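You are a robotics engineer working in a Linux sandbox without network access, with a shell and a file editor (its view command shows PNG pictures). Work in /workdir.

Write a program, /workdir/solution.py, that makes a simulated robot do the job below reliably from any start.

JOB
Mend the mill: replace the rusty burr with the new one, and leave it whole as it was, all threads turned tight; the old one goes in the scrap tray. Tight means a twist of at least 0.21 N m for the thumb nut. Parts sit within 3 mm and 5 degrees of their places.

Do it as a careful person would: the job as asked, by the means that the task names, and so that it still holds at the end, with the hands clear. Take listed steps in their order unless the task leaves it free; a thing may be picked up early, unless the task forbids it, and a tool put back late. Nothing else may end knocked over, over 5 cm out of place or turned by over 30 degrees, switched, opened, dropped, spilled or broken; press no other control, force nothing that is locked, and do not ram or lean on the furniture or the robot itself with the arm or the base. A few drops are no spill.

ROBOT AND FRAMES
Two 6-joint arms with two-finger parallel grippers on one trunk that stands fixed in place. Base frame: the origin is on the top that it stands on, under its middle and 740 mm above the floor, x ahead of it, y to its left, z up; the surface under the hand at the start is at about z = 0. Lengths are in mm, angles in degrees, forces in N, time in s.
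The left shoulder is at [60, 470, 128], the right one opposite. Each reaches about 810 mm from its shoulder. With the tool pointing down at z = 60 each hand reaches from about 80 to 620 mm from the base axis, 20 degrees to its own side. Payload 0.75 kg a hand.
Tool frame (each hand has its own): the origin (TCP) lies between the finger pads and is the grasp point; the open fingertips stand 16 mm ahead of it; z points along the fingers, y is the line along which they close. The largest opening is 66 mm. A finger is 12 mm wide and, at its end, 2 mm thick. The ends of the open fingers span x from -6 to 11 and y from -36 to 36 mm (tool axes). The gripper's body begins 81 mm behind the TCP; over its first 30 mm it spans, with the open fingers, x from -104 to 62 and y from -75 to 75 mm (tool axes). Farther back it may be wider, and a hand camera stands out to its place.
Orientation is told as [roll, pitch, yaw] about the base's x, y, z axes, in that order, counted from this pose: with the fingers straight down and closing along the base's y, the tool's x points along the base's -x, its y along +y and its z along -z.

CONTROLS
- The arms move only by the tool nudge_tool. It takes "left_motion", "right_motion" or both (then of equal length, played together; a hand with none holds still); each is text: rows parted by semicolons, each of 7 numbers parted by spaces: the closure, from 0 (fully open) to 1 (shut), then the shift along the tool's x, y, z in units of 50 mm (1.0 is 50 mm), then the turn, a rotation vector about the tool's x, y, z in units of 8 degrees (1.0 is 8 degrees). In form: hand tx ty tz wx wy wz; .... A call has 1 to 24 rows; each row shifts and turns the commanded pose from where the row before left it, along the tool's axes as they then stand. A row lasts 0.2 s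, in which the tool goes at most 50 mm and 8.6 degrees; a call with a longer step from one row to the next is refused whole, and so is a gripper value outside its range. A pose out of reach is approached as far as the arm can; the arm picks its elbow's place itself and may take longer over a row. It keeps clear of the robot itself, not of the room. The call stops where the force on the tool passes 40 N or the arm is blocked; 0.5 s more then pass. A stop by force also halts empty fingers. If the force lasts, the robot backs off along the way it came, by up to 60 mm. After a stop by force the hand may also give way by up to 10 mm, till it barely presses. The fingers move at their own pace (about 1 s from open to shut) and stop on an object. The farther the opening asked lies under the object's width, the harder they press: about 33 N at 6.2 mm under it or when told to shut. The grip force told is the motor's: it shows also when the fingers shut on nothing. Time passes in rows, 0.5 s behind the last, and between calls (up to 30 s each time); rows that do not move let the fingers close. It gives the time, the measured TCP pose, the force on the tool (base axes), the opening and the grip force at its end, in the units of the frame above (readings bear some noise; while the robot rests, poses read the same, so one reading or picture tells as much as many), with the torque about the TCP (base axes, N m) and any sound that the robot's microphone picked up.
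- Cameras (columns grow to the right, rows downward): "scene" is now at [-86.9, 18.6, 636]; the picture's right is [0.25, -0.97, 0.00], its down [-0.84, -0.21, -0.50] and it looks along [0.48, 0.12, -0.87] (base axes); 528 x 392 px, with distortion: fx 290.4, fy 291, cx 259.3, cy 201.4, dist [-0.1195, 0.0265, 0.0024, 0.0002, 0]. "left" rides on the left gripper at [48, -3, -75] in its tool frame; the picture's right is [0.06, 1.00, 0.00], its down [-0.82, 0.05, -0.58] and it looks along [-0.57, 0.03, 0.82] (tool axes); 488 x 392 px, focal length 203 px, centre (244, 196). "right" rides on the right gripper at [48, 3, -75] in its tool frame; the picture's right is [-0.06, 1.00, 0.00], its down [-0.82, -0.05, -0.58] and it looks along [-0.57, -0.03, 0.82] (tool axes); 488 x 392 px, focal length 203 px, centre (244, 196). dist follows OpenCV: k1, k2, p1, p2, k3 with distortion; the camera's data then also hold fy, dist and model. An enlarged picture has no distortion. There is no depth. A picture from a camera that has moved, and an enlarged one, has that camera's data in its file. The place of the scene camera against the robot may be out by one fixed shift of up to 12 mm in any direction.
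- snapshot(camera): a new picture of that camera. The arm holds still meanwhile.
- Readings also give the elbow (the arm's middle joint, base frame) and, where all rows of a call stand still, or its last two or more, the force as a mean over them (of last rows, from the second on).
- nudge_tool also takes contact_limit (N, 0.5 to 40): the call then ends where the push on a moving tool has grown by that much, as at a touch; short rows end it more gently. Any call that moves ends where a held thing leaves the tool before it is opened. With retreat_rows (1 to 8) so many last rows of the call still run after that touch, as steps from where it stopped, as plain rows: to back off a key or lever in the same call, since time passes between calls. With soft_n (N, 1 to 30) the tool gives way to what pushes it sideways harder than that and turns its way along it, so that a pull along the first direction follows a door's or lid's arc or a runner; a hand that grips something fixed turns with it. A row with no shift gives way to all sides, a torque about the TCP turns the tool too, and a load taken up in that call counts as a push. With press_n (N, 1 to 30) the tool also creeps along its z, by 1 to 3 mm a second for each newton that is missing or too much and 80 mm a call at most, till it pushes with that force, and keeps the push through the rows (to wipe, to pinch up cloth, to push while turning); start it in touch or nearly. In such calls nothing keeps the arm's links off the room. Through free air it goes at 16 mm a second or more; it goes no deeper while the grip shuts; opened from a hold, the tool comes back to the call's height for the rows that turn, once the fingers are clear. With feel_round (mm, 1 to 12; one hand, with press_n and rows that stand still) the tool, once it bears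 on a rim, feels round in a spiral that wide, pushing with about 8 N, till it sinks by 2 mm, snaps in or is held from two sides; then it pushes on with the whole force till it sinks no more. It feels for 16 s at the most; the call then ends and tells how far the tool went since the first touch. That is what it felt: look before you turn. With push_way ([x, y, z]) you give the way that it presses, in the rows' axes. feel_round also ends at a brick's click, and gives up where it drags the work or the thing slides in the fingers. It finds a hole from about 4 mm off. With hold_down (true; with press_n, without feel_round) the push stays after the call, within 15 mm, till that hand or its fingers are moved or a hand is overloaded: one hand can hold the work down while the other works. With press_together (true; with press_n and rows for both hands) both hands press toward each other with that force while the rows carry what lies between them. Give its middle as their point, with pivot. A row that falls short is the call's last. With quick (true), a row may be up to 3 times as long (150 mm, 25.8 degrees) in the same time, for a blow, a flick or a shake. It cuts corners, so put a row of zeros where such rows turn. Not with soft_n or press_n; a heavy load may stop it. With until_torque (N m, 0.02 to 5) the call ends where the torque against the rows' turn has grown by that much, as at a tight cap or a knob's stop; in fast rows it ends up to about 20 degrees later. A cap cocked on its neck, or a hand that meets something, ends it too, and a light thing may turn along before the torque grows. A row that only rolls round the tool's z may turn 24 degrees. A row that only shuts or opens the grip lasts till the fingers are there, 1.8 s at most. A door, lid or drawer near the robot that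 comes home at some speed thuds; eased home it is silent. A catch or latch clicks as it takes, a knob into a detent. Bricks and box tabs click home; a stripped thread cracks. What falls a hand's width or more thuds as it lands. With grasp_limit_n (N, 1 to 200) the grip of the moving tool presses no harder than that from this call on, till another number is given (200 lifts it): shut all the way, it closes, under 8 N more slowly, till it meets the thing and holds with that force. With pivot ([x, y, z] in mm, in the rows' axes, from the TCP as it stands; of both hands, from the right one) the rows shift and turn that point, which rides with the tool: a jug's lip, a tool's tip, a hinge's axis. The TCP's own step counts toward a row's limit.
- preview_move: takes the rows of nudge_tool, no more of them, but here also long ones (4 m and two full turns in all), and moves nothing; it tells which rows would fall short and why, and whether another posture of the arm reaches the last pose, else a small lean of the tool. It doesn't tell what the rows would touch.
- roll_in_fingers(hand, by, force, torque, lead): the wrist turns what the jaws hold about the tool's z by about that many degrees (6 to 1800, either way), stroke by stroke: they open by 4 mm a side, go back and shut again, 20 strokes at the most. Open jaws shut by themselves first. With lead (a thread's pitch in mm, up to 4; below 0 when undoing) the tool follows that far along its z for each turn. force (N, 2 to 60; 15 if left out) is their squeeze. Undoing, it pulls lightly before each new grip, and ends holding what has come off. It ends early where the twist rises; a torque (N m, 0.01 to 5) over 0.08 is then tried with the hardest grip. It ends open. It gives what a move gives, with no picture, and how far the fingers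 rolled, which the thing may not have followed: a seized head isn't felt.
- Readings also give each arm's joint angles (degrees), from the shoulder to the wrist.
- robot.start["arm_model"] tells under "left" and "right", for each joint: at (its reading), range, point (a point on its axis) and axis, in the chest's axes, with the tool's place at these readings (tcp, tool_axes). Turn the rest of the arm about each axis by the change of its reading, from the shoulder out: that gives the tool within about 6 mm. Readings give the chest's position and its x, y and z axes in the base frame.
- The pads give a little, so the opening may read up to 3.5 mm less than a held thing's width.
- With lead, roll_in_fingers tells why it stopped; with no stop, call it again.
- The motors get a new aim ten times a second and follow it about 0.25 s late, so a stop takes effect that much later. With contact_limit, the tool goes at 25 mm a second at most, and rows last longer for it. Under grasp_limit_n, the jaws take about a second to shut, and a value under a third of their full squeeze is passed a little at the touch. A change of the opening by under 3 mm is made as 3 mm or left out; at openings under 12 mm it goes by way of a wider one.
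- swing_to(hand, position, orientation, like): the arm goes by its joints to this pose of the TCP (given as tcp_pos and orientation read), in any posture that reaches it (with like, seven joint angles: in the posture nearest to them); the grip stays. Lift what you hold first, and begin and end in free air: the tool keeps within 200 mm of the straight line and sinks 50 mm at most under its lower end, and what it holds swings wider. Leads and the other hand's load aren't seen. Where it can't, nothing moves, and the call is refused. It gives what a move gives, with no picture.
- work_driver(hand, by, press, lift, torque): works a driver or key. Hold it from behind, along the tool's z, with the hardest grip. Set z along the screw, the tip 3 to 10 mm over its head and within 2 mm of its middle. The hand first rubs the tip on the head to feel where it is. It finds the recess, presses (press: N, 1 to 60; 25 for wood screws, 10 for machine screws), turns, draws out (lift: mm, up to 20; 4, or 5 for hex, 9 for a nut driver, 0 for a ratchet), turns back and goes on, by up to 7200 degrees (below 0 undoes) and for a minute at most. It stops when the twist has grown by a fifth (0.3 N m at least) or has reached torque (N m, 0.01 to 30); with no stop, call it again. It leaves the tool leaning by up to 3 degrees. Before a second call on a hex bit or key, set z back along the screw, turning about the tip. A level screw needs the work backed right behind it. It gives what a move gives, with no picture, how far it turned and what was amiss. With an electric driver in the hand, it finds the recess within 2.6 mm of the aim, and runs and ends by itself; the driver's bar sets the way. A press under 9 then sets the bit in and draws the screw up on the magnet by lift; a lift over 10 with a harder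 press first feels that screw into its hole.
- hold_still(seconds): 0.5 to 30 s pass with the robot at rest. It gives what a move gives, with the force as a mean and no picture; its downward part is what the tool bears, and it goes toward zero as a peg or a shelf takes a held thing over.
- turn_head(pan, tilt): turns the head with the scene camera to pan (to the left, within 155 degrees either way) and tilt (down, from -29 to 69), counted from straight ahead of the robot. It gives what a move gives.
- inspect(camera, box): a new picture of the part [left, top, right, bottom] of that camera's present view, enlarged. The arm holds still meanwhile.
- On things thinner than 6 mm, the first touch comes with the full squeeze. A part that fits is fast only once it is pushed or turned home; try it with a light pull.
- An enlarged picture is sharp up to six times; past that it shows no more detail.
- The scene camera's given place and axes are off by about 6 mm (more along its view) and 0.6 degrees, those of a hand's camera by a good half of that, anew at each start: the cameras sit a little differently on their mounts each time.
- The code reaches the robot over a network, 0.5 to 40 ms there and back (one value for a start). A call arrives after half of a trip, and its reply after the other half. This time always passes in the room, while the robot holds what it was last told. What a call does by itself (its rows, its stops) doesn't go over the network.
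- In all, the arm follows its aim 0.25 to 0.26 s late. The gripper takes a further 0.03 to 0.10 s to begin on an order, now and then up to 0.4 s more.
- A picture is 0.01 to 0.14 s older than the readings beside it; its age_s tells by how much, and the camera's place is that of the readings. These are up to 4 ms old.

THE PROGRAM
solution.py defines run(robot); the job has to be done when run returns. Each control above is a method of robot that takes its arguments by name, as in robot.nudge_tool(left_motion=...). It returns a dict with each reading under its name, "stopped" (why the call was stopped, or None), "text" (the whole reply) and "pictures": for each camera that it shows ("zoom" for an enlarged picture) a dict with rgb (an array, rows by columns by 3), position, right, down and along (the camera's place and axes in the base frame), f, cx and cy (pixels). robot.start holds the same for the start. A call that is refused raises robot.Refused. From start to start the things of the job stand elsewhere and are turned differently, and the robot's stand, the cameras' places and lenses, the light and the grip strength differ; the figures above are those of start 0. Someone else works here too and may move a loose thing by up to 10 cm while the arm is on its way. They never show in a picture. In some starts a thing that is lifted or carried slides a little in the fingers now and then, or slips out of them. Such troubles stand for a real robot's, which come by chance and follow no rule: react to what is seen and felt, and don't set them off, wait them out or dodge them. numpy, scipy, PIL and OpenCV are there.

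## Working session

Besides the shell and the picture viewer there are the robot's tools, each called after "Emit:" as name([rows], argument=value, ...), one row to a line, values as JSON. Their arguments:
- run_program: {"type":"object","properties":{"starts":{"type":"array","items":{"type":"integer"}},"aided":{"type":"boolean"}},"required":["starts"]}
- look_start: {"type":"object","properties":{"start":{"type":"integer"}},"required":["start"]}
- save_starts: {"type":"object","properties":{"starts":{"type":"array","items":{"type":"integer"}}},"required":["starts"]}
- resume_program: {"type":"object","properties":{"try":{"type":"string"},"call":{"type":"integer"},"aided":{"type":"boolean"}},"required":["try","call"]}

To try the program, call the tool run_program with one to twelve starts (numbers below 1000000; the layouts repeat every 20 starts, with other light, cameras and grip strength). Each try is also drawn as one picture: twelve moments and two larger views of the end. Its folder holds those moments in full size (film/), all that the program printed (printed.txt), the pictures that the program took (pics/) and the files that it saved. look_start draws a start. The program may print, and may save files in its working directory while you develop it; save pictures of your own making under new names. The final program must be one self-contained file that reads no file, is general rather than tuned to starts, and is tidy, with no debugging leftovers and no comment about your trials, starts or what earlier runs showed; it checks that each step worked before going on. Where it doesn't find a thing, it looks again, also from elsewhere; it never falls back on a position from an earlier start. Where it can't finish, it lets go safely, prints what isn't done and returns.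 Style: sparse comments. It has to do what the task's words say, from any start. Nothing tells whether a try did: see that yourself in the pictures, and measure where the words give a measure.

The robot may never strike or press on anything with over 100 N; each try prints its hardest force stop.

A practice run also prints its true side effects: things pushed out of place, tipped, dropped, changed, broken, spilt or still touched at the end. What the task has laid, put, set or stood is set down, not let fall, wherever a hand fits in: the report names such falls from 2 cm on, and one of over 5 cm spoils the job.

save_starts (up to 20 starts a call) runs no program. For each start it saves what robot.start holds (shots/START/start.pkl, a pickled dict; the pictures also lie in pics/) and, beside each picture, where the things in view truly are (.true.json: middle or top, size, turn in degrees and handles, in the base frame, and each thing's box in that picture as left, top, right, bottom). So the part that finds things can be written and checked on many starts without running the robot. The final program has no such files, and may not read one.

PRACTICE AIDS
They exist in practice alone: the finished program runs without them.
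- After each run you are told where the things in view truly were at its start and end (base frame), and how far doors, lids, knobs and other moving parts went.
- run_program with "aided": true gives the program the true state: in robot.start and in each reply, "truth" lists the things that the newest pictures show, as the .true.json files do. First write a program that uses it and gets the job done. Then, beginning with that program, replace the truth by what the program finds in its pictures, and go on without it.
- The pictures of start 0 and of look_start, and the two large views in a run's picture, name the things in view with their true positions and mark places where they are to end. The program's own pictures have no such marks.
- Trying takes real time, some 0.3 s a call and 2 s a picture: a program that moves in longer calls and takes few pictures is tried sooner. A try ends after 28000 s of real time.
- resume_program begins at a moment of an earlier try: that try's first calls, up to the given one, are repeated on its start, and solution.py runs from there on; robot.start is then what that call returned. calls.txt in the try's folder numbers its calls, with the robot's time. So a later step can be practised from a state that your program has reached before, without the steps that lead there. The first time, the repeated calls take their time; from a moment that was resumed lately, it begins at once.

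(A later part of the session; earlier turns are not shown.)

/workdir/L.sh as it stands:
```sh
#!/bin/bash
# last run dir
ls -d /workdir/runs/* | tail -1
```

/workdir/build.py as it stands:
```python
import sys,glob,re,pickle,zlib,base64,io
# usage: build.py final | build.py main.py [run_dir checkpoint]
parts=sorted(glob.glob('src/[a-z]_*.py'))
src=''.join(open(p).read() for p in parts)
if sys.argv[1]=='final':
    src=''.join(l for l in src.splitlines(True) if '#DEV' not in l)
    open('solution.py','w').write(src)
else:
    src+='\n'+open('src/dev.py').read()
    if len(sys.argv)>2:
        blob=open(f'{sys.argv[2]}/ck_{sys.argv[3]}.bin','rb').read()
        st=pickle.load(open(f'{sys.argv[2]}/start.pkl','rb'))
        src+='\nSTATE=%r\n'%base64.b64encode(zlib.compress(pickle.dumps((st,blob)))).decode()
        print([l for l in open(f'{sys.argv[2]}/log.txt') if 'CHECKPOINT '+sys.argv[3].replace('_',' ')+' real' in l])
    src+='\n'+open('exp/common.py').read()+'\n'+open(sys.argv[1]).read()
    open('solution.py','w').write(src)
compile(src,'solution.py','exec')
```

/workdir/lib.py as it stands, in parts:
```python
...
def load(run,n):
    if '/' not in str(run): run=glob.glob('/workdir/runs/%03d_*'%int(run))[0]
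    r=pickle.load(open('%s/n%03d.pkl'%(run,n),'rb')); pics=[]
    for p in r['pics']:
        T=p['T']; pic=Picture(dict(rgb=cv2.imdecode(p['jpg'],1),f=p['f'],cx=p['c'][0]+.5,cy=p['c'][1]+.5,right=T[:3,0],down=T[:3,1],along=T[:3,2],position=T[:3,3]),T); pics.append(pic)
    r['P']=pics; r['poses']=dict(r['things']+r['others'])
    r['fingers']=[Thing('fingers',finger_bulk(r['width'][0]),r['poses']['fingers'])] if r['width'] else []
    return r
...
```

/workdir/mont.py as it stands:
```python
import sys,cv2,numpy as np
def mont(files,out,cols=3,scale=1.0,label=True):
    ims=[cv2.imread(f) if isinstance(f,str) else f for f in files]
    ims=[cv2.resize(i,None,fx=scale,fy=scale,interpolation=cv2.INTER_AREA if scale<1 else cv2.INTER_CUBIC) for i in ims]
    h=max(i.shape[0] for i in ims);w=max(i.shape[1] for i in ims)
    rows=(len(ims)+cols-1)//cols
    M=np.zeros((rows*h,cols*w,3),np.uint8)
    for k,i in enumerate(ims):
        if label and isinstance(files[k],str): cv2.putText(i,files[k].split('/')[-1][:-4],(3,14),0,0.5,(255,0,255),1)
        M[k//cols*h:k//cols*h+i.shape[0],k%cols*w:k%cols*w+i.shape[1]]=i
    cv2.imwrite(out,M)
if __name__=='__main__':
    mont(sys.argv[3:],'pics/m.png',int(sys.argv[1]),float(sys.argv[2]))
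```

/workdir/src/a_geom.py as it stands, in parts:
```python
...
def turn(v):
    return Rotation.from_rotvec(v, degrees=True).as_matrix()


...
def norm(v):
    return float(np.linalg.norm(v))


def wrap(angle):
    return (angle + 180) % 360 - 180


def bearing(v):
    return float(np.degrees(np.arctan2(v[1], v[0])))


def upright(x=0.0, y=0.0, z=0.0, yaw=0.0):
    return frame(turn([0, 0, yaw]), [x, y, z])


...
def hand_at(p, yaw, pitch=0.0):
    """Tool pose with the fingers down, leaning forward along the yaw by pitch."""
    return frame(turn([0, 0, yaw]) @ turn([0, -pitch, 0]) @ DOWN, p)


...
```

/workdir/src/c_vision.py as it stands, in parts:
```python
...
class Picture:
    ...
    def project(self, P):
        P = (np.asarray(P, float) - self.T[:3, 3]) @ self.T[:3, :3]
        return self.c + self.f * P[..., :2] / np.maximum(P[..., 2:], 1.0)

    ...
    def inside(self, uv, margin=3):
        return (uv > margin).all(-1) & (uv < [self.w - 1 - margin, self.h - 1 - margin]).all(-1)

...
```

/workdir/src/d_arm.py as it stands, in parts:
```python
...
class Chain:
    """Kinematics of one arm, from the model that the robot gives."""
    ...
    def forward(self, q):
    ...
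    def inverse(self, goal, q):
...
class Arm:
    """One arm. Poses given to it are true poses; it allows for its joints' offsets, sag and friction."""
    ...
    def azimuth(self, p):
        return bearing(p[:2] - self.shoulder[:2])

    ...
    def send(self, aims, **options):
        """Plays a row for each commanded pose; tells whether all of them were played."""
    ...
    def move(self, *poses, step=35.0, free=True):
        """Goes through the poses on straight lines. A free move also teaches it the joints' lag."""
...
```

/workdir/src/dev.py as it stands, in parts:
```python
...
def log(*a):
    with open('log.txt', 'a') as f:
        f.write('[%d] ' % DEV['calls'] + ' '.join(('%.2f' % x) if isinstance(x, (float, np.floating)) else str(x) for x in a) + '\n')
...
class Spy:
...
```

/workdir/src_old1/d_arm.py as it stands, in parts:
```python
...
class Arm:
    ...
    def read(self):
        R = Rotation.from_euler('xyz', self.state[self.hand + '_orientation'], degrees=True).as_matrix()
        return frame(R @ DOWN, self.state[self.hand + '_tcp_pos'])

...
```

```bash
cd /workdir && grep -v '    \. ' runs/021_start3/log.txt | cut -c1-150 | sed -n '1,60p;150,185p'
```

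```text
[1]    miss [ 0.6  0.  -2.4 -0.7  0.1  0. ] lag [0.   0.   0.   0.   0.   0.   0.15 0.42 0.42 0.15 0.25 0.15] True
[1] far True
[2]    miss [-1.8   1.6   2.2   0.51 -0.86  0.1 ] lag [ 0.57 -0.07 -0.41 -0.71  0.38  0.41  0.15  0.42  0.42  0.14  0.25  0.15] True
[2] small
[3]    miss [-0.25 -0.84 -0.8  -0.   -0.   -0.4 ] lag [-0.06  0.27 -0.43  0.29  0.05 -0.07  0.12  0.43  0.42  0.11  0.24  0.15] True
[4]    miss [-0.25 -0.04  2.8  -0.17 -0.1   0.  ] lag [-0.11  0.22 -0.47  0.29  0.14  0.13  0.17  0.43  0.42  0.11  0.24  0.15] True
[5]    miss [ 0.15 -0.33  0.9  -0.09 -0.05  0.1 ] lag [-0.12  0.22 -0.16  0.29 -0.06  0.11  0.17  0.43  0.41  0.11  0.24  0.13] True
[6]    miss [ 0.15 -0.33  0.7  -0.09 -0.05  0.1 ] lag [-0.13  0.19 -0.04  0.29 -0.11  0.06  0.17  0.45  0.53  0.11  0.28  0.15] True
[6] small
[7]    miss [-0.16 -1.3  -1.47  0.26  0.15 -0.1 ] lag [-0.13  0.17  0.05  0.29 -0.13  0.01  0.17  0.45  0.56  0.11  0.29  0.16] True
[8]    miss [ 0.44 -1.5  -3.57  0.26  0.15 -0.1 ] lag [-0.19 -0.    0.13  0.29 -0.18  0.    0.14  0.37  0.53  0.11  0.26  0.16] True
[9]    miss [ 0.54 -0.5   0.23  0.12  0.19  0.1 ] lag [-0.22 -0.16 -0.01  0.29 -0.04  0.02  0.15  0.41  0.49  0.11  0.22  0.16] True
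[10]    miss [ 1.24 -0.4   0.13  0.05 -0.09 -0.1 ] lag [-0.18 -0.31  0.21  0.23 -0.2   0.    0.14  0.43  0.43  0.11  0.18  0.15] True
[11]    miss [ 0.84 -0.4  -0.27  0.14 -0.04 -0.1 ] lag [-0.14 -0.42  0.36  0.29 -0.24  0.1   0.16  0.43  0.46  0.08  0.19  0.13] True
[12]    miss [ 0.44 -0.   -0.87  0.22  0.02 -0.1 ] lag [-0.12 -0.53  0.48  0.34 -0.3   0.17  0.16  0.44  0.48  0.1   0.19  0.15] True
[12] small
[13]    miss [-0.56  0.71 -2.13  0.    0.    0.1 ] lag [-0.12 -0.6   0.48  0.39 -0.33  0.24  0.16  0.44  0.48  0.1   0.19  0.16] True
[14]    miss [-0.27  0.41 -0.83 -0.14  0.03  0.1 ] lag [-0.13 -0.43  0.03  0.39 -0.05  0.18  0.16  0.44  0.47  0.1   0.19  0.17] True
[15]    miss [-0.46  0.61  2.27 -0.22 -0.02 -0.1 ] lag [-0.1  -0.31 -0.21  0.33  0.13  0.14  0.16  0.47  0.52  0.1   0.22  0.17] True
[16]    miss [-0.66  0.41 -0.33 -0.14  0.04 -0.1 ] lag [-0.08 -0.23 -0.1   0.28  0.02  0.2   0.16  0.48  0.51  0.12  0.22  0.17] True
[17]    miss [-0.86  0.61 -0.33 -0.05  0.09  0.4 ] lag [-0.08 -0.11 -0.28  0.23  0.14  0.23  0.16  0.48  0.48  0.12  0.2   0.17] True
[18]    miss [-0.16  0.01  1.47  0.02 -0.22 -0.2 ] lag [-0.09  0.   -0.45  0.17  0.2   0.01  0.16  0.49  0.5   0.13  0.2   0.16] True
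[18] small
[19]    miss [ 0.6   0.03  0.23  0.1  -0.17 -0.1 ] lag [-0.16  0.01 -0.31  0.28  0.11  0.08  0.16  0.49  0.49  0.12  0.2   0.15] True
[20]    miss [ 0.   -0.47 -0.17 -0.15  0.26  0.1 ] lag [-0.17 -0.03 -0.24  0.39  0.08  0.14  0.16  0.49  0.5   0.14  0.2   0.15] True
[21]    miss [-0.5  -0.57 -0.17 -0.05  0.09  0.1 ] lag [-0.1  -0.07 -0.21  0.23  0.08  0.11  0.15  0.5   0.5   0.13  0.2   0.15] True
[22]    miss [-0.1   0.53 -0.07  0.22  0.02  0.1 ] lag [-0.13 -0.09 -0.2   0.18  0.09  0.02  0.15  0.5   0.5   0.14  0.2   0.16] True
[23]    miss [-0.2   0.53  0.03  0.22  0.02  0.1 ] lag [-0.15 -0.11 -0.19  0.23 -0.01 -0.03  0.15  0.5   0.5   0.13  0.19  0.17] True
[24]    miss [ 0.3  -0.77 -0.57 -0.17 -0.1   0.1 ] lag [-0.17 -0.12 -0.17  0.28 -0.11 -0.09  0.15  0.5   0.5   0.14  0.2   0.17] True
[24] small
[25]    miss [ 0.65 -0.73 -1.61 -0.09 -0.05  0.1 ] lag [-0.18 -0.12 -0.23  0.28  0.05 -0.15  0.15  0.5   0.5   0.14  0.19  0.17] True
[26]    miss [-0.35 -0.73  0.39 -0.14  0.04 -0.1 ] lag [-0.16 -0.15 -0.39  0.28  0.31 -0.19  0.15  0.5   0.5   0.14  0.19  0.17] True
[27]    miss [-0.15  0.77  0.79  0.19 -0.12  0.  ] lag [-0.18 -0.18 -0.32  0.23  0.31 -0.18  0.15  0.5   0.49  0.14  0.19  0.16] True
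[28]    miss [-0.35  0.67 -0.31  0.07  0.27  0.  ] lag [-0.22 -0.15 -0.27  0.33  0.19 -0.19  0.15  0.5   0.5   0.13  0.19  0.16] True
[29]    miss [-0.15 -1.13  0.49 -0.09 -0.05  0.  ] lag [-0.16 -0.14 -0.32  0.23  0.12 -0.15  0.15  0.5   0.49  0.12  0.19  0.16] True
[30]    miss [ 0.25 -0.63 -0.01 -0.   -0.   -0.1 ] lag [-0.22 -0.21 -0.18  0.23  0.11 -0.21  0.15  0.5   0.48  0.12  0.19  0.16] True
[30] small
[31]    miss [ 0.48  0.81 -1.09  0.17  0.1   0.  ] lag [-0.22 -0.28 -0.09  0.23  0.09 -0.17  0.15  0.5   0.49  0.12  0.19  0.15] True
[32]    miss [-0.42 -0.99  0.91 -0.12 -0.19 -0.1 ] lag [-0.16 -0.28 -0.2   0.23  0.1  -0.1   0.15  0.5   0.48  0.12  0.19  0.16] True
[33]    miss [-0.82  0.61 -1.2   0.05 -0.09 -0.1 ] lag [-0.25 -0.29 -0.09  0.29  0.1  -0.14  0.15  0.5   0.47  0.12  0.19  0.16] True
[34]    miss [ 0.08  1.51  0.61 -0.04 -0.14 -0.1 ] lag [-0.31 -0.17 -0.37  0.34  0.26 -0.13  0.15  0.5   0.46  0.12  0.19  0.16] True
[35]    miss [-0.42  0.51  0.61 -0.04 -0.14 -0.1 ] lag [-0.28 -0.01 -0.5   0.39  0.29 -0.03  0.15  0.52  0.47  0.13  0.19  0.15] True
[36]    miss [-0.72  0.21  0.71 -0.29  0.29  0.1 ] lag [-0.31  0.08 -0.55  0.44  0.3  -0.01  0.15  0.53  0.47  0.13  0.19  0.16] True
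[36] small
[37]    miss [ 0.06 -0.87  0.89 -0.05  0.09  0.  ] lag [-0.24  0.15 -0.58  0.23  0.3  -0.03  0.14  0.53  0.47  0.13  0.19  0.16] True
[38]    miss [ 1.36  0.43 -1.31  0.22  0.02  0.  ] lag [-0.25  0.05 -0.36  0.18  0.19 -0.05  0.14  0.54  0.49  0.13  0.2   0.16] True
[39]    miss [-0.44  0.73  0.39  0.    0.    0.1 ] lag [-0.16 -0.03 -0.39  0.23  0.2   0.05  0.14  0.54  0.48  0.13  0.2   0.15] True
[40]    miss [-0.64 -0.47  0.59 -0.09 -0.05 -0.2 ] lag [-0.16  0.05 -0.46  0.23  0.18 -0.01  0.14  0.54  0.49  0.13  0.2   0.15] True
[41]    miss [-0.34 -0.57 -0.71 -0.09 -0.05  0.  ] lag [-0.23  0.07 -0.41  0.23  0.18  0.03  0.14  0.54  0.49  0.13  0.2   0.15] True
[42]    miss [ 0.76  0.13 -0.21  0.17  0.1   0.  ] lag [-0.27  0.09 -0.51  0.23  0.3  -0.02  0.14  0.54  0.48  0.13  0.2   0.15] True
[42] small
[43]    miss [-0.11 -0.11  0.54 -0.14  0.04  0.  ] lag [-0.22 -0.01 -0.41  0.23  0.19  0.04  0.14  0.54  0.48  0.13  0.19  0.14] True
[44]    miss [ 0.89  0.09 -0.16  0.05 -0.09  0.  ] lag [-0.2   0.01 -0.38  0.18  0.2   0.05  0.14  0.54  0.48  0.13  0.19  0.14] False
[45]    miss [ 0.89 -0.41 -0.46  0.14 -0.03  0.  ] lag [-0.2   0.01 -0.38  0.18  0.2   0.05  0.14  0.54  0.48  0.13  0.19  0.14] False
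[46]    miss [ 0.49 -0.01 -0.66  0.22  0.02  0.  ] lag [-0.2   0.01 -0.38  0.18  0.2   0.05  0.14  0.54  0.48  0.13  0.19  0.14] False
[47]    miss [ 0.99 -0.71 -0.46  0.14 -0.03  0.  ] lag [-0.2   0.01 -0.38  0.18  0.2   0.05  0.14  0.54  0.48  0.13  0.19  0.14] False
[48]    miss [ 0.79 -1.01 -0.46  0.22  0.02  0.  ] lag [-0.2   0.01 -0.38  0.18  0.2   0.05  0.14  0.54  0.48  0.13  0.19  0.14] False
[48] far True
[49]    miss [ 0.2   0.9  -1.1   0.09  0.04 -0.08] lag [-0.2   0.01 -0.38  0.18  0.2   0.05  0.14  0.54  0.48  0.13  0.19  0.14] True
[49] small
[123]    miss [-0.31 -0.21  1.08  0.09 -0.05 -0.  ] lag [-0.23 -0.66  0.04  0.72 -0.29 -0.04  0.22  0.54  0.39  0.13  0.19  0.15] True
[124]    miss [ 1.09  0.59 -1.12  0.   -0.   -0.  ] lag [-0.24 -0.63  0.12  0.72 -0.35 -0.05  0.22  0.54  0.38  0.13  0.19  0.15] True
[125]    miss [-3.01  0.89  1.08  0.31 -0.07  0.  ] lag [-0.19 -0.7   0.1   0.72 -0.25  0.    0.22  0.54  0.38  0.13  0.18  0.14] True
[126]    miss [-0.21 -0.51  0.08 -0.31  0.07  0.  ] lag [-0.4  -0.54  0.    0.66 -0.16 -0.23  0.21  0.52  0.38  0.13  0.19  0.13] True
[127]    miss [ 0.49  0.69 -0.42  0.03 -0.14  0.1 ] lag [-0.42 -0.6   0.09  0.72 -0.34 -0.23  0.21  0.52  0.38  0.12  0.18  0.13] True
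[128]    miss [ 0.09  0.99 -1.32 -0.07  0.27 -0.  ] lag [-0.44 -0.64  0.1   0.77 -0.26 -0.18  0.21  0.52  0.38  0.12  0.18  0.13] False
[129]    miss [ 0.19 -0.01 -1.72 -0.22  0.02  0.1 ] lag [-0.44 -0.64  0.1   0.77 -0.26 -0.18  0.21  0.52  0.38  0.12  0.18  0.13] False
[130]    miss [-0.11  0.19 -0.22 -0.17  0.1  -0.1 ] lag [-0.44 -0.64  0.1   0.77 -0.26 -0.18  0.21  0.52  0.38  0.12  0.18  0.13] False
[131]    miss [ 0.39  0.89 -2.22 -0.09  0.05 -0.1 ] lag [-0.44 -0.64  0.1   0.77 -0.26 -0.18  0.21  0.52  0.38  0.12  0.18  0.13] False
[132]    miss [ 0.49  0.49 -0.92 -0.09  0.05 -0.1 ] lag [-0.44 -0.64  0.1   0.77 -0.26 -0.18  0.21  0.52  0.38  0.12  0.18  0.13] False
[132] far True
[133]    miss [ 1.2  -0.9  -1.5  -0.32 -0.21 -0.35] lag [-0.44 -0.64  0.1   0.77 -0.26 -0.18  0.21  0.52  0.38  0.12  0.18  0.13] True
[133] small
[134]    miss [-0.41 -0.26 -0.32 -0.08  0.31  0.35] lag [-0.48 -0.68 -0.07  1.35 -0.25 -0.62  0.21  0.52  0.38  0.12  0.18  0.13] True
[135]    miss [-1.21  0.24  1.28  0.13  0.03 -0.27] lag [-0.32 -0.71 -0.04  0.93 -0.41 -0.18  0.2   0.52  0.38  0.1   0.17  0.13] True
[136]    miss [ 0.69 -0.56 -0.32  0.25  0.06 -0.21] lag [-0.48 -0.66  0.03  1.09 -0.47 -0.54  0.2   0.52  0.38  0.09  0.17  0.1 ] True
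[137]    miss [-1.21 -0.26 -0.42 -0.   -0.    0.38] lag [-0.39 -0.57 -0.12  1.02 -0.29 -0.57  0.19  0.52  0.38  0.09  0.17  0.11] True
[138]    miss [ 0.69  0.24  0.78 -0.07 -0.15  0.06] lag [-0.41 -0.5  -0.24  0.91 -0.25 -0.37  0.19  0.52  0.39  0.1   0.17  0.1 ] True
[139]    miss [-1.11  1.34  1.08  0.09 -0.04 -0.02] lag [-0.39 -0.56 -0.11  0.95 -0.33 -0.3   0.19  0.52  0.38  0.09  0.17  0.11] True
[139] small
[140]    miss [ 0.31  0.1  -1.46 -0.06  0.12 -0.07] lag [-0.55 -0.61  0.03  1.07 -0.36 -0.5   0.18  0.53  0.39  0.1   0.17  0.1 ] True
[141]    miss [ 0.31 -0.7   1.04 -0.09  0.04 -0.12] lag [-0.52 -0.64 -0.06  1.03 -0.29 -0.51  0.18  0.53  0.39  0.1   0.17  0.1 ] True
[142]    miss [ 0.51  0.8  -0.55  0.18 -0.08  0.08] lag [-0.49 -0.64  0.06  1.05 -0.46 -0.54  0.18  0.53  0.38  0.1   0.17  0.1 ] True
[143]    miss [-0.19  0.4  -1.06 -0.13 -0.03  0.12] lag [-0.46 -0.66 -0.01  1.   -0.26 -0.46  0.18  0.53  0.38  0.1   0.16  0.1 ] True
[144]    miss [ 0.11  0.1  -0.55  0.07  0.15 -0.21] lag [-0.49 -0.71 -0.05  1.02 -0.23 -0.42  0.18  0.53  0.38  0.1   0.16  0.1 ] True
[144] small
[145]    miss [ 0.21 -0.81 -1.14  0.03  0.07  0.03] lag [-0.48 -0.72 -0.1   1.01 -0.18 -0.54  0.18  0.53  0.38  0.1   0.16  0.1 ] True
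[146]    miss [-0.08 -0.11 -0.24  0.    0.    0.08] lag [-0.39 -0.64 -0.29  0.9  -0.06 -0.43  0.19  0.53  0.38  0.1   0.16  0.1 ] True
[146] small
[147]    miss [ 0.75  0.27  1.25  0.06 -0.12  0.12] lag [-0.38 -0.63 -0.33  0.87 -0.04 -0.37  0.19  0.53  0.38  0.1   0.16  0.1 ] True
[148]    miss [ 0.35  0.37  1.25  0.06 -0.12 -0.08] lag [-0.32 -0.66 -0.18  0.83 -0.09 -0.23  0.19  0.54  0.39  0.1   0.17  0.1 ] True
[149]    miss [ 0.35  0.57  0.95  0.09 -0.04 -0.02] lag [-0.35 -0.69 -0.05  0.91 -0.14 -0.3   0.19  0.54  0.4   0.1   0.17  0.1 ] True
[150]    miss [-0.15 -0.53 -0.75 -0.    0.    0.08] lag [-0.34 -0.74  0.06  0.92 -0.16 -0.31  0.19  0.54  0.4   0.1   0.17  0.1 ] True
[151]    miss [-1.95 -0.53 -1.15 -0.29  0.32 -0.01] lag [-0.32 -0.68 -0.07  0.88 -0.09 -0.23  0.19  0.54  0.4   0.1   0.17  0.1 ] True
[152]    miss [ 0.05  0.77 -0.05  0.   -0.    0.08] lag [-0.43 -0.66 -0.12  0.87 -0.26 -0.38  0.18  0.54  0.4   0.1   0.16  0.09] True
[152] small
```

```bash
cd /workdir && cat > exp/f2.py <<'E'
def run(robot):
    robot=Spy(robot); out=[]
    a=Arm(robot,'left'); p=np.array([250,100,280.]); T=hand_at(p,a.azimuth(p),0)
    a.move(T); a.move(T)
    q=a.chain.inverse(a.aim,a.q)
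    for j in (0,1,2):
        for d in [0.6]+[0.04]*10+[-0.5,-0.5]+[-0.04]*14:
            q=q.copy(); q[j]+=d
            a.send([a.chain.forward(q)[0]]*2)
            log('R',j,q,a.q,a.q-q)
E
python3 build.py exp/f2.py
```

```text
(no output)
```

Emit:
run_program(starts=[3])

```text
start 3: the program ran to its end; ended at 81 s after 83 calls; force stops 0; side effects: none; picture: runs/022_start3/film.png
truly, at the start (base frame, mm): coffee mill middle [317.0, 96.0, 99.0], turned -74.0 degrees; new burr middle [256.0, 286.0, 23.0], turned -53.0 degrees; ring burr middle [317.0, 96.0, 110.0], turned -74.0 degrees; bean hopper middle [317.0, 96.0, 145.0], turned -74.0 degrees; mill crank middle [328.0, 55.0, 196.0], turned -74.0 degrees; thumb nut middle [317.0, 96.0, 196.0], turned -74.0 degrees; rusty burr middle [317.0, 96.0, 111.0], turned -74.0 degrees; mill scrap top [326.0, -88.0, 4.0], turned -94.0 degrees; small yellow t-shirt middle [348.0, -461.0, 32.0], its own corners (two of the hem, then the upper outer ends) [[269.0, -465.0, 1.0], [341.0, -457.0, 1.0], [397.0, -559.0, 1.0], [293.0, -384.0, 1.0]], the middle of its top edge [432.0, -484.0, 5.0], 21% lying open; spare part board middle [295.0, 320.0, 5.0], turned -90.0 degrees; coffee mill leaflet middle [595.0, 24.0, 133.0], turned -83.0 degrees; scrap tray middle [326.0, -88.0, 12.0], turned -94.0 degrees
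truly, at the end (base frame, mm): coffee mill middle [317.0, 96.0, 99.0], turned -74.0 degrees; new burr middle [256.0, 286.0, 23.0], turned -53.0 degrees; ring burr middle [317.0, 96.0, 110.0], turned -74.0 degrees; bean hopper middle [317.0, 96.0, 145.0], turned -74.0 degrees; mill crank middle [328.0, 55.0, 196.0], turned -74.0 degrees; thumb nut middle [317.0, 96.0, 196.0], turned -74.0 degrees; rusty burr middle [317.0, 96.0, 111.0], turned -74.0 degrees; mill scrap top [326.0, -88.0, 4.0], turned -94.0 degrees; small yellow t-shirt middle [348.0, -461.0, 32.0], its own corners (two of the hem, then the upper outer ends) [[269.0, -465.0, 1.0], [341.0, -457.0, 1.0], [397.0, -559.0, 1.0], [293.0, -384.0, 1.0]], the middle of its top edge [432.0, -484.0, 5.0], 21% lying open; scrap tray middle [326.0, -88.0, 12.0], turned -94.0 degrees; spare part board middle [295.0, 320.0, 5.0], turned -90.0 degrees; coffee mill leaflet middle [595.0, 24.0, 133.0], turned -83.0 degrees
```

```bash
cd /workdir && grep ' R ' $(./L.sh)/log.txt | sed 's/[][]//g' | awk '{j=$3; printf "%d cmd %.2f q %.2f | %s %s %s %s %s %s\n", j, $(4+j), $(10+j), $10,$11,$12,$13,$14,$15}'
```

```text
0 cmd 63.66 q 63.57 | 63.57 12.89 63.02 0.1 104.33 0.05
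0 cmd 63.70 q 63.66 | 63.66 12.85 63.07 0.1 104.23 0.24
0 cmd 63.74 q 63.77 | 63.77 12.85 63.01 0.1 104.29 0.35
0 cmd 63.78 q 63.80 | 63.8 12.81 62.8 0.1 104.33 0.28
0 cmd 63.82 q 63.76 | 63.76 12.8 62.64 0.1 104.61 0.04
0 cmd 63.86 q 63.93 | 63.93 12.86 62.49 0.1 104.69 0.11
0 cmd 63.90 q 63.93 | 63.93 12.9 62.41 0.1 104.74 0.11
0 cmd 63.94 q 63.93 | 63.93 12.83 62.46 0.1 104.65 0.11
0 cmd 63.98 q 63.93 | 63.93 12.83 62.43 0.1 104.68 0.11
0 cmd 64.02 q 63.90 | 63.9 12.78 62.51 0.1 104.65 0.08
0 cmd 64.06 q 64.05 | 64.05 12.81 62.43 0.1 104.7 0.13
0 cmd 63.56 q 63.81 | 63.81 12.79 62.45 0.1 104.7 0.09
0 cmd 63.06 q 63.36 | 63.36 12.79 62.5 0.1 104.56 0.04
0 cmd 63.02 q 63.36 | 63.36 12.79 62.5 0.1 104.56 0.04
0 cmd 62.98 q 63.27 | 63.27 12.84 62.42 0.1 104.58 0.05
0 cmd 62.94 q 63.10 | 63.1 12.81 62.45 0.1 104.59 -0.12
0 cmd 62.90 q 63.10 | 63.1 12.81 62.45 0.1 104.58 0.08
0 cmd 62.86 q 63.10 | 63.1 12.81 62.45 0.1 104.58 0.08
0 cmd 62.82 q 63.08 | 63.08 12.8 62.47 0.1 104.58 0.06
0 cmd 62.78 q 63.08 | 63.08 12.8 62.44 0.1 104.6 0.06
0 cmd 62.74 q 63.08 | 63.08 12.81 62.41 0.1 104.63 0.06
0 cmd 62.70 q 62.98 | 62.98 12.85 62.34 0.1 104.66 0.06
0 cmd 62.66 q 62.93 | 62.93 12.8 62.41 0.2 104.54 0.14
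0 cmd 62.62 q 62.92 | 62.92 12.77 62.47 0.2 104.51 0.13
0 cmd 62.58 q 62.92 | 62.92 12.77 62.47 0.2 104.51 0.13
0 cmd 62.54 q 62.92 | 62.92 12.83 62.38 0.2 104.63 0.12
0 cmd 62.50 q 62.81 | 62.81 12.71 62.55 0.2 104.48 0.12
1 cmd 12.97 q 12.71 | 62.7 12.71 62.67 0.1 104.36 -0.02
1 cmd 13.01 q 12.70 | 62.65 12.7 62.73 0.2 104.32 -0.04
1 cmd 13.05 q 12.77 | 62.65 12.77 62.64 0.2 104.43 -0.04
1 cmd 13.09 q 12.77 | 62.71 12.77 62.78 0.1 104.29 0.29
1 cmd 13.13 q 12.76 | 62.71 12.76 62.84 0.1 104.25 0.29
1 cmd 13.17 q 12.83 | 62.71 12.83 62.75 0.1 104.36 0.29
1 cmd 13.21 q 12.81 | 62.71 12.81 62.81 0.1 104.33 0.29
1 cmd 13.25 q 12.85 | 62.69 12.85 62.75 0.1 104.35 0.27
1 cmd 13.29 q 12.84 | 62.69 12.84 62.78 0.1 104.32 0.17
1 cmd 13.33 q 12.84 | 62.69 12.84 62.81 0.1 104.3 0.17
1 cmd 13.37 q 12.91 | 62.69 12.91 62.72 0.1 104.41 0.17
1 cmd 12.87 q 12.90 | 62.65 12.9 62.75 0.2 104.49 0.15
1 cmd 12.37 q 12.91 | 62.65 12.91 62.7 0.2 104.53 0.15
1 cmd 12.33 q 12.90 | 62.64 12.9 62.7 0.2 104.55 0.15
1 cmd 12.29 q 12.89 | 62.63 12.89 62.67 0.21 104.58 0.14
1 cmd 12.25 q 12.83 | 62.64 12.83 62.76 0.2 104.26 0.15
1 cmd 12.21 q 12.81 | 62.63 12.81 62.79 0.2 104.25 0.14
1 cmd 12.17 q 12.81 | 62.64 12.81 62.76 0.2 104.27 0.14
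1 cmd 12.13 q 12.82 | 62.64 12.82 62.71 0.2 104.31 0.14
1 cmd 12.09 q 12.77 | 62.65 12.77 62.74 0.2 104.33 0.15
1 cmd 12.05 q 12.75 | 62.65 12.75 62.76 0.2 104.34 0.16
1 cmd 12.01 q 12.67 | 62.65 12.67 62.84 0.2 104.23 0.16
1 cmd 11.97 q 12.66 | 62.65 12.66 62.82 0.2 104.36 0.16
1 cmd 11.93 q 12.67 | 62.65 12.67 62.76 0.2 104.41 0.16
1 cmd 11.89 q 12.60 | 62.67 12.6 62.8 0.2 104.64 0.17
1 cmd 11.85 q 12.62 | 62.67 12.62 62.72 0.21 104.7 0.17
1 cmd 11.81 q 12.63 | 62.67 12.63 62.66 0.21 104.75 0.17
2 cmd 63.20 q 62.69 | 62.66 12.61 62.69 0.21 104.74 0.17
2 cmd 63.24 q 62.90 | 62.65 12.63 62.9 0.21 104.71 0.16
2 cmd 63.28 q 62.95 | 62.66 12.6 62.95 0.21 104.7 0.17
2 cmd 63.32 q 62.95 | 62.65 12.58 62.95 0.21 104.71 0.16
2 cmd 63.36 q 63.26 | 62.65 12.51 63.26 0.21 104.48 0.15
2 cmd 63.40 q 63.29 | 62.64 12.49 63.29 0.21 104.47 0.15
2 cmd 63.44 q 63.51 | 62.64 12.44 63.51 0.21 104.5 0.15
2 cmd 63.48 q 63.80 | 62.63 12.34 63.8 0.21 104.21 0.13
2 cmd 63.52 q 63.78 | 62.64 12.33 63.78 0.21 104.23 0.14
2 cmd 63.56 q 63.73 | 62.64 12.34 63.73 0.2 104.27 0.05
2 cmd 63.60 q 63.73 | 62.63 12.33 63.73 0.21 104.29 0.14
2 cmd 63.10 q 63.66 | 62.63 12.35 63.66 0.2 104.44 0.03
2 cmd 62.60 q 63.38 | 62.67 12.34 63.38 0.2 104.43 0.08
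2 cmd 62.56 q 63.22 | 62.65 12.31 63.22 0.2 104.41 0.05
2 cmd 62.52 q 62.94 | 62.66 12.23 62.94 0.2 104.37 0.06
2 cmd 62.48 q 62.88 | 62.66 12.24 62.88 0.2 104.42 0.06
2 cmd 62.44 q 62.93 | 62.64 12.19 62.93 0.2 104.33 0.05
2 cmd 62.40 q 62.78 | 62.66 12.24 62.78 0.2 104.42 0.06
2 cmd 62.36 q 62.72 | 62.65 12.26 62.72 0.2 104.36 0.05
2 cmd 62.32 q 62.64 | 62.61 12.29 62.64 0.31 104.41 0.04
2 cmd 62.28 q 62.78 | 62.63 12.18 62.78 0.31 104.29 0.06
2 cmd 62.24 q 62.70 | 62.63 12.19 62.7 0.31 104.35 0.06
2 cmd 62.20 q 62.61 | 62.63 12.23 62.61 0.31 104.41 0.06
2 cmd 62.16 q 62.50 | 62.61 12.21 62.5 0.31 104.44 0.04
2 cmd 62.12 q 62.38 | 62.61 12.25 62.38 0.31 104.51 0.05
2 cmd 62.08 q 62.32 | 62.61 12.26 62.32 0.31 104.56 0.05
2 cmd 62.04 q 62.44 | 62.64 12.17 62.44 0.31 104.44 0.07
```

```bash
cd /workdir && python3 - <<'E'
from lib import *
import re
st=pickle.load(open('shots/3/start.pkl','rb')); ch=Chain(st,'left')
L=open(glob.glob('runs/022*/log.txt')[0]).read().split('\n')
for i,l in enumerate(L):
    if ' R ' in l:
        v=np.array(re.sub(r'[][]',' ',l).split()[2:],float); c,q=v[1:7],v[7:13]
        A,B=ch.forward(c)[0],ch.forward(q)[0]; R=turn([0,0,-63.])
        f=L[i-1].split('F')[1].split('tw')[0]
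        if v[0]!=1: print(int(v[0]),(R.T@(A[:3,3]-[60,470,0])).round(1),(R.T@(B[:3,3]-[60,470,0])).round(1),f)
E
```

```text
0 [414.1  -6.3 286.4] [415.1  -4.4 280.5]  [ 1.1 -1.5 -0.1] 
0 [414.   -6.5 286.4] [415.3  -5.1 280.6]  [ 0.8 -0.7 -1.3] 
0 [414.   -6.8 286.4] [415.2  -5.9 280.9]  [ 0.9  0.1 -1.5] 
0 [414.   -7.1 286.4] [415.4  -6.1 282.2]  [-2.   5.6 -7. ] 
0 [414.   -7.4 286.4] [414.7  -5.8 283.1]  [-2.3  5.5 -5.8] 
0 [414.   -7.7 286.4] [414.9  -7.  283.4]  [-3.   6.2 -5.9] 
0 [414.   -8.  286.4] [415.   -7.  283.6]  [-3.8  5.9 -4.6] 
0 [414.   -8.3 286.4] [415.   -7.  283.8]  [-1.   2.  -2.3] 
0 [414.   -8.6 286.4] [415.  -7. 284.]  [-1.3  2.5 -3.4] 
0 [414.   -8.9 286.4] [414.8  -6.8 283.9]  [-1.3  3.1 -3.4] 
0 [414.   -9.2 286.4] [414.9  -7.9 284.1]  [ 0.4 -0.5 -0.4] 
0 [414.1  -5.5 286.4] [414.8  -6.2 284.1]  [ 4.9 -7.8  5.6] 
0 [414.1  -1.9 286.4] [415.2  -2.9 283.9]  [ 2.4 -6.1  4.3] 
0 [414.1  -1.6 286.4] [415.2  -2.9 283.9]  [ 2.9 -6.6  3.4] 
0 [414.1  -1.3 286.4] [415.5  -2.3 283.9]  [ 2.3 -5.6  4.1] 
0 [414.1  -1.1 286.4] [415.3  -1.  284. ]  [ 2.8 -5.2  3.5] 
0 [414.1  -0.8 286.4] [415.3  -1.  284. ]  [ 4.2 -6.3  5.1] 
0 [414.1  -0.5 286.4] [415.3  -1.  284. ]  [ 1.8 -3.1  1. ] 
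0 [414.1  -0.2 286.4] [415.2  -0.9 284. ]  [ 1.4 -3.2  1.3] 
0 [414.1   0.1 286.4] [415.2  -0.9 284.1]  [-1.7  1.7 -1.9] 
0 [414.1   0.4 286.4] [415.2  -0.9 284.2]  [-0.7  1.  -2.7] 
0 [414.1   0.7 286.4] [415.4  -0.2 284.3]  [ 0.6 -0.4  0.7] 
0 [414.1   1.  286.4] [415.5  -0.1 284.3]  [ 3.  -4.8  4.1] 
0 [414.1   1.3 286.4] [415.4  -0.1 284.2]  [ 1.8 -4.6  3.6] 
0 [414.1   1.5 286.4] [415.4  -0.1 284.2]  [ 1.9 -5.7  3.2] 
0 [414.1   1.8 286.4] [415.3  -0.1 284.2]  [ 3.5 -6.1  3.1] 
0 [414.1   2.1 286.4] [415.2   0.7 284.2]  [ 1.7 -4.6  4.7] 
2 [411.3   2.1 287.4] [413.7   1.8 284.2]  [ 3.4 -8.3  4.6] 
2 [411.2   2.1 287.2] [413.4   1.8 283. ]  [  5.5 -10.7   5.8] 
2 [411.1   2.1 287. ] [413.2   1.8 283. ]  [ 5.  -9.4  5. ] 
2 [411.    2.1 286.8] [413.1   1.8 283.1]  [ 5.  -9.1  5.7] 
2 [410.9   2.1 286.6] [413.1   1.8 282.1]  [  5.2 -11.2   8. ] 
2 [410.8   2.1 286.4] [413.    1.9 282.1]  [  5.  -10.9   5.3] 
2 [410.7   2.1 286.2] [412.3   1.9 281.3]  [  5.4 -11.6   6.4] 
2 [410.7   2.1 286. ] [412.4   2.  280.6]  [  6.2 -10.8   6.9] 
2 [410.6   2.1 285.8] [412.3   1.9 280.7]  [-0.8 -0.9 -2. ] 
2 [410.5   2.1 285.6] [412.3   1.9 280.9]  [ 0.5 -1.1 -2.2] 
2 [410.4   2.1 285.4] [412.2   2.  281. ]  [ 2.6 -4.2  1.1] 
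2 [411.5   2.1 287.9] [411.9   2.  281.2]  [-0.6  2.3 -3.9] 
2 [412.5   2.1 290.5] [412.5   1.7 282.7]  [-0.5  2.9 -3.9] 
2 [412.6   2.1 290.7] [412.9   1.9 283.7]  [-1.8  3.3 -5.1] 
2 [412.7   2.1 290.9] [413.4   1.8 285.7]  [-2.8  4.7 -5.3] 
2 [412.8   2.1 291.1] [413.4   1.8 285.9]  [-1.9  3.7 -5.8] 
2 [412.9   2.1 291.3] [413.5   2.  286.1]  [ 0.4 -2.  -1. ] 
2 [412.9   2.1 291.5] [413.6   1.8 286.5]  [-2.   4.9 -6.1] 
2 [413.    2.1 291.7] [414.    1.9 286.6]  [ 2.2 -4.4  1.8] 
2 [413.1   2.1 291.9] [414.1   1.8 286.8]  [-0.7  0.5 -3.9] 
2 [413.2   2.1 292.1] [413.9   1.7 286.9]  [-0.7  3.1 -4.5] 
2 [413.3   2.1 292.3] [413.9   1.7 287.2]  [-1.2  3.2 -5.3] 
2 [413.4   2.1 292.5] [414.    1.7 287.4]  [-1.6  3.8 -6. ] 
2 [413.4   2.1 292.7] [414.    1.8 288.1]  [-2.4  4.5 -5.6] 
2 [413.5   2.1 292.9] [414.2   1.8 288.4]  [-2.3  3.7 -4.8] 
2 [413.6   2.1 293.1] [414.1   1.8 288.6]  [-1.3  3.5 -5.7] 
2 [413.7   2.1 293.3] [414.1   1.6 288.7]  [-1.8  2.7 -4.7] 
```

```bash
cd /workdir && tail -22 runs/009_start0/log.txt | cut -c1-330; sed -n 1,30p runs/010_start0/log.txt | cut -c1-200; cat exp/d2.py
```

```text
[31]    . l 25.90 [215.81 129.16 209.75] [ -2.6   2.3 -61.2] F [ 0.2 -0.4 -0.9] T [-0.05  0.02 -0.01] w 43.90 0.00 
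[33] NOTE 6 see {'mill': 0.8, 'ring': 0.38, 'hopper': 0.73, 'crank': 0.49, 'nut': 0.72, 'shaft': 0.59} [-0.18 -0.98 -0.16 -0.14  0.04  0.28]
[33] CHECKPOINT atnut real 28
[34]    . l 27.60 [216.31 129.43 209.9 ] [ -2.3   2.3 -61.1] F [-0.2  1.4 -0.4] T [-0.18  0.03 -0.01] w 26.90 33.30 
[35]    . l 28.60 [216.31 129.43 209.9 ] [ -2.3   2.3 -61.1] F [-0.4  1.4 -0.3] T [-0.17  0.01  0.  ] w 26.90 33.50 
[37] NOTE 7 see {'mill': 0.54, 'ring': 0.36, 'hopper': 0.75, 'crank': 0.58, 'nut': 0.74, 'shaft': 0.71} [ 0.08 -1.01 -0.06 -0.16 -0.06 -2.35]
[37] TRUTH thumb nut [216.0, 131.0, 196.0] -82.00 0
[37] TRUTH coffee mill [216.0, 131.0, 99.0] -82.00 0
[37] TRUTH mill crank [222.0, 89.0, 196.0] -82.00 0
[38]    . l 95.20 [215.21 132.8  204.19] [  3.3  -2.5 109.7] F [ 1.4 -2.   0.3] T [-0.03 -0.09  0.  ] w 66.00 0.00  fingers rolled: -331.0 strokes: 4
[40] NOTE 8 see {'mill': 0.65, 'ring': 0.28, 'hopper': 0.72, 'crank': 0.34, 'nut': 0.7, 'shaft': 0.0} [ 0.97  0.33 -0.13  0.37 -0.34 -0.77]
[40] TRUTH thumb nut [216.0, 131.0, 197.0] -112.00 0
[40] TRUTH coffee mill [216.0, 131.0, 99.0] -82.00 0
[40] TRUTH mill crank [222.0, 89.0, 193.0] -82.00 4
[40] [ -0.06   0.32 189.24]
[41]    . l 189.60 [215.91 130.24 205.88] [ 3.9  1.  44.6] F [ 0.5 -0.1  0.6] T [-0.01  0.05 -0.03] w 66.00 0.00  fingers rolled: -360.0 strokes: 7
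[43] NOTE 9 see {'mill': 0.4, 'ring': 0.46, 'hopper': 0.8, 'crank': 0.27, 'nut': 0.79, 'shaft': 0.42} [ 1.78  0.23 -0.25  0.37 -0.62 -2.85]
[43] TRUTH thumb nut [216.0, 131.0, 198.0] -113.00 0
[43] TRUTH coffee mill [216.0, 131.0, 99.0] -82.00 0
[43] TRUTH mill crank [222.0, 88.0, 193.0] -82.00 4
[43] [ -0.15   0.21 190.68]
[43] CHECKPOINT rolled real 258
[33] [62.76  2.63 89.75  2.66 89.89  1.5 ] [[-175.  175.]
 [-104.   70.]
 [   2.  178.]
 [-175.  175.]
 [-105.  126.]
 [-175.  175.]] [[ 0.    0.   -1.  ]
 [ 0.6   0.8   0.  ]
 [ 0.6   0.8   0.  ]
 [-0.74  0.55 -0.4 ]
 [ 0.6   0.8   0.  ]
 [ 0.01 -0.01  1.  ]]
[34]    . l 27.90 [216.43 129.08 209.77] [  1.6  -3.  137.9] F [ 1.4 -1.6  0.2] T [-0.01  0.05  0.  ] w 43.90 0.10 
[34] [  62.73    2.69   89.68    2.53   89.83 -159.43]
[35]    . l 29.40 [216.75 129.79 209.77] [  1.6  -3.  137.4] F [ 1.4 -0.7 -0.1] T [ 0.1  -0.14  0.06] w 25.80 33.30 
[36]    . l 33.00 [216.12 129.14 210.52] [ 3.  -1.1 96.6] F [ 0.7 -2.2  0.3] T [ 0.2  -0.11 -0.07] w 25.80 32.90 
[36] [ 62.83   2.54  89.72   2.44  89.78 159.36]
[37] NOTE 7 see {'mill': 0.0, 'ring': 0.32, 'hopper': 0.7, 'crank': 0.21, 'nut': 0.74, 'shaft': 0.0} [ 0.53  0.4  -0.17  0.44 -0.12 -0.91]
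[37] TRUTH thumb nut [216.0, 131.0, 197.0] -123.00 0
[37] TRUTH coffee mill [216.0, 131.0, 99.0] -82.00 0
[37] TRUTH mill crank [222.0, 89.0, 194.0] -82.00 4
[37] NUT [ -0.09   0.06 189.42]
[37] CHECKPOINT s0 real 33
[38]    . l 34.40 [215.92 129.05 210.5 ] [ 3.1 -1.1 97. ] F [ 0.4 -1.  -0.3] T [-0.14 -0.17 -0.05] w 36.70 0.00 
[39]    . l 37.70 [215.54 130.47 210.84] [  1.5  -3.2 137.5] F [-0.7  2.9 -2.3] T [-0.05  0.01 -0.02] w 36.70 0.10 
[40]    . l 39.00 [215.94 130.65 210.88] [  1.3  -3.1 137.5] F [-2.5  4.1 -0.4] T [-0.11 -0.01  0.01] w 25.80 33.70 
[41]    . l 42.50 [216.05 130.75 211.48] [ 3.  -1.5 96.7] F [-1.5  4.  -5.3] T [-0.1  -0.3  -0.01] w 25.80 32.80 
[41] [ 62.8    2.5   89.58   2.3   90.33 159.46]
[42] NOTE 8 see {'mill': 0.0, 'ring': 0.3, 'hopper': 0.7, 'crank': 0.27, 'nut': 0.71, 'shaft': 0.0} [ 0.5   1.26 -0.14  0.68 -0.06 -1.03]
[42] TRUTH thumb nut [216.0, 131.0, 198.0] -162.00 0
[42] TRUTH coffee mill [216.0, 131.0, 99.0] -82.00 0
def run(robot):
    j=restore(robot); a=j.arm; robot=j.robot; nut=j.parts[3]
    log(a.q, a.chain.range, a.chain.axis)
    roll(a,160-a.q[5]*np.sign((a.chain.forward(a.q)[1][3:,5])@a.true[:3,2])); log(a.q)
    for k in range(10):
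        a.grip(0)
        try: roll(a,-320,1.2)
        except robot.Refused as e:
            log('refused',e); a.aim=a.aim@inv(upright(0,0,-1.2,-320)); roll(a,-320); a.send([moved(a.aim,[0,0,1.2])])
        log(a.q)
        nut.T=moved(nut.T,[0,0,1.1])
        see(j,a,3,at=apply(j.mill.T,[0,0,200]),extra={nut:[.3,.3,3,1,1,0]},wide=False); tlog('thumb nut','coffee mill','mill crank'); log('NUT',nut.T[:3,3])
        checkpoint(j,'s%d'%k)
        if nut.T[2,3]>197.5: break
        a.grip(37); roll(a,320)
```

```bash
cd /workdir && cat > src/e_table.py <<'E'


# ---------------------------------------------------------------- the table, seen from above

class Map:
    """A picture laid flat on the table: where it is bare, and which hue stands where."""

    CELL = 3.0

    def __init__(self, pic, z=0.0):
        self.xy = np.stack(np.meshgrid(np.arange(-200, 700, self.CELL), np.arange(-800, 800, self.CELL),
                                       indexing='ij'), -1)
        uv = pic.project(np.dstack([self.xy, np.full(self.xy.shape[:2], z)])).astype(np.float32)
        seen = pic.inside(uv) & (cv2.remap(pic.rgb.max(2), uv, None, cv2.INTER_NEAREST) > 0)
        rgb = cv2.remap(pic.img, uv, None, cv2.INTER_LINEAR)
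        near = rgb[seen & (np.linalg.norm(self.xy - [200, 0], axis=2) < 450)]
        light = near.min(1)
        rgb = rgb / np.median(near[light >= np.percentile(light, 60)], 0)
        self.hue, self.colour, self.light = cv2.split(cv2.cvtColor(rgb.astype(np.float32), cv2.COLOR_RGB2HSV))
        steep = cv2.morphologyEx(self.light, cv2.MORPH_GRADIENT, np.ones((3, 3)))
        self.seen = seen
        self.bare = seen & (self.colour < 0.16) & (self.light > 0.5) & (steep < 0.09)
        self.room = cv2.distanceTransform(np.pad(self.bare, 1).astype(np.uint8), cv2.DIST_L2, 5)[1:-1, 1:-1] * self.CELL

    def patches(self, mask, bridge=3):
        """The points of each connected patch of the mask."""
        mask = cv2.morphologyEx((mask & self.seen).astype(np.uint8), cv2.MORPH_CLOSE, np.ones((bridge, bridge)))
        count, label = cv2.connectedComponents(mask)
        return [self.xy[label == k] for k in range(1, count) if (label == k).sum() > 12]

    def tray(self):
        red = (np.abs(wrap(self.hue)) < 14) & (self.colour > 0.4) & (self.light > 0.3)
        for points in self.patches(red, 5):
            centre, size, yaw = cv2.minAreaRect(points.astype(np.float32))
            filled = len(points) * self.CELL ** 2 > 0.65 * size[0] * size[1]
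            if filled and abs(max(size) - 122) < 18 and abs(min(size) - 102) < 18:
                return upright(*centre, 0, yaw + 90 * (size[0] < size[1]))
        return None
E
cat > t6.py <<'E'
from lib import *
import json
ims=[]
for s in range(20):
    st=pickle.load(open(f'shots/{s}/start.pkl','rb'))
    T={t['name']:t for t in json.load(open(f'shots/{s}/pics/000_scene.true.json'))['things']}
    pic=Picture(st['pictures']['scene']); m=Map(pic); tr=Map(pic,18).tray()
    print(s,None if tr is None else (tr[:2,3]-T['mill scrap']['top'][:2],round(wrap(2*(bearing(tr[:,0])-T['mill scrap']['yaw']))/2,1)),end='; ')
    im=cv2.cvtColor(np.dstack([m.hue,m.colour,m.light*0.9]),cv2.COLOR_HSV2BGR).clip(0,1)*255
    im[m.bare]=im[m.bare]*[0.7,1,0.7]; im[m.room>70]*=[1,0.8,0.5]
    ims.append(im.astype(np.uint8)[::-1,::-1].copy())
mont(ims,'pics/m.png',4,0.88)
E
python3 t6.py
```

```text
0 (array([-3.68,  1.6 ]), -0.2); 1 (array([0.51, 7.18]), 0.9); 2 (array([  8.5, -10. ]), 0.0); 3 (array([-3.63, -4.41]), 1.0); 4 (array([4.35, 5.45]), -0.6); 5 (array([ 0.83, -9.73]), -0.7); 6 (array([ 13., -15.]), 1.0); 7 (array([2.5, 3.5]), 0.0); 8 (array([11.03, -8.97]), 0.2); 9 (array([ 8.81, -2.82]), -0.2); 10 (array([18.33, -3.92]), 0.4); 11 (array([ 0.22, 11.52]), -0.1); 12 (array([-7. , 11.5]), 1.0); 13 (array([  1.14, -13.14]), -0.1); 14 (array([11.92,  4.32]), 0.4); 15 (array([ 1.31, -6.43]), -1.8); 16 (array([  3.77, -10.51]), -0.8); 17 (array([-0.69,  9.54]), 0.3); 18 (array([-5.27,  3.1 ]), 0.4); 19 (array([7. , 3.5]), 1.0); 
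```

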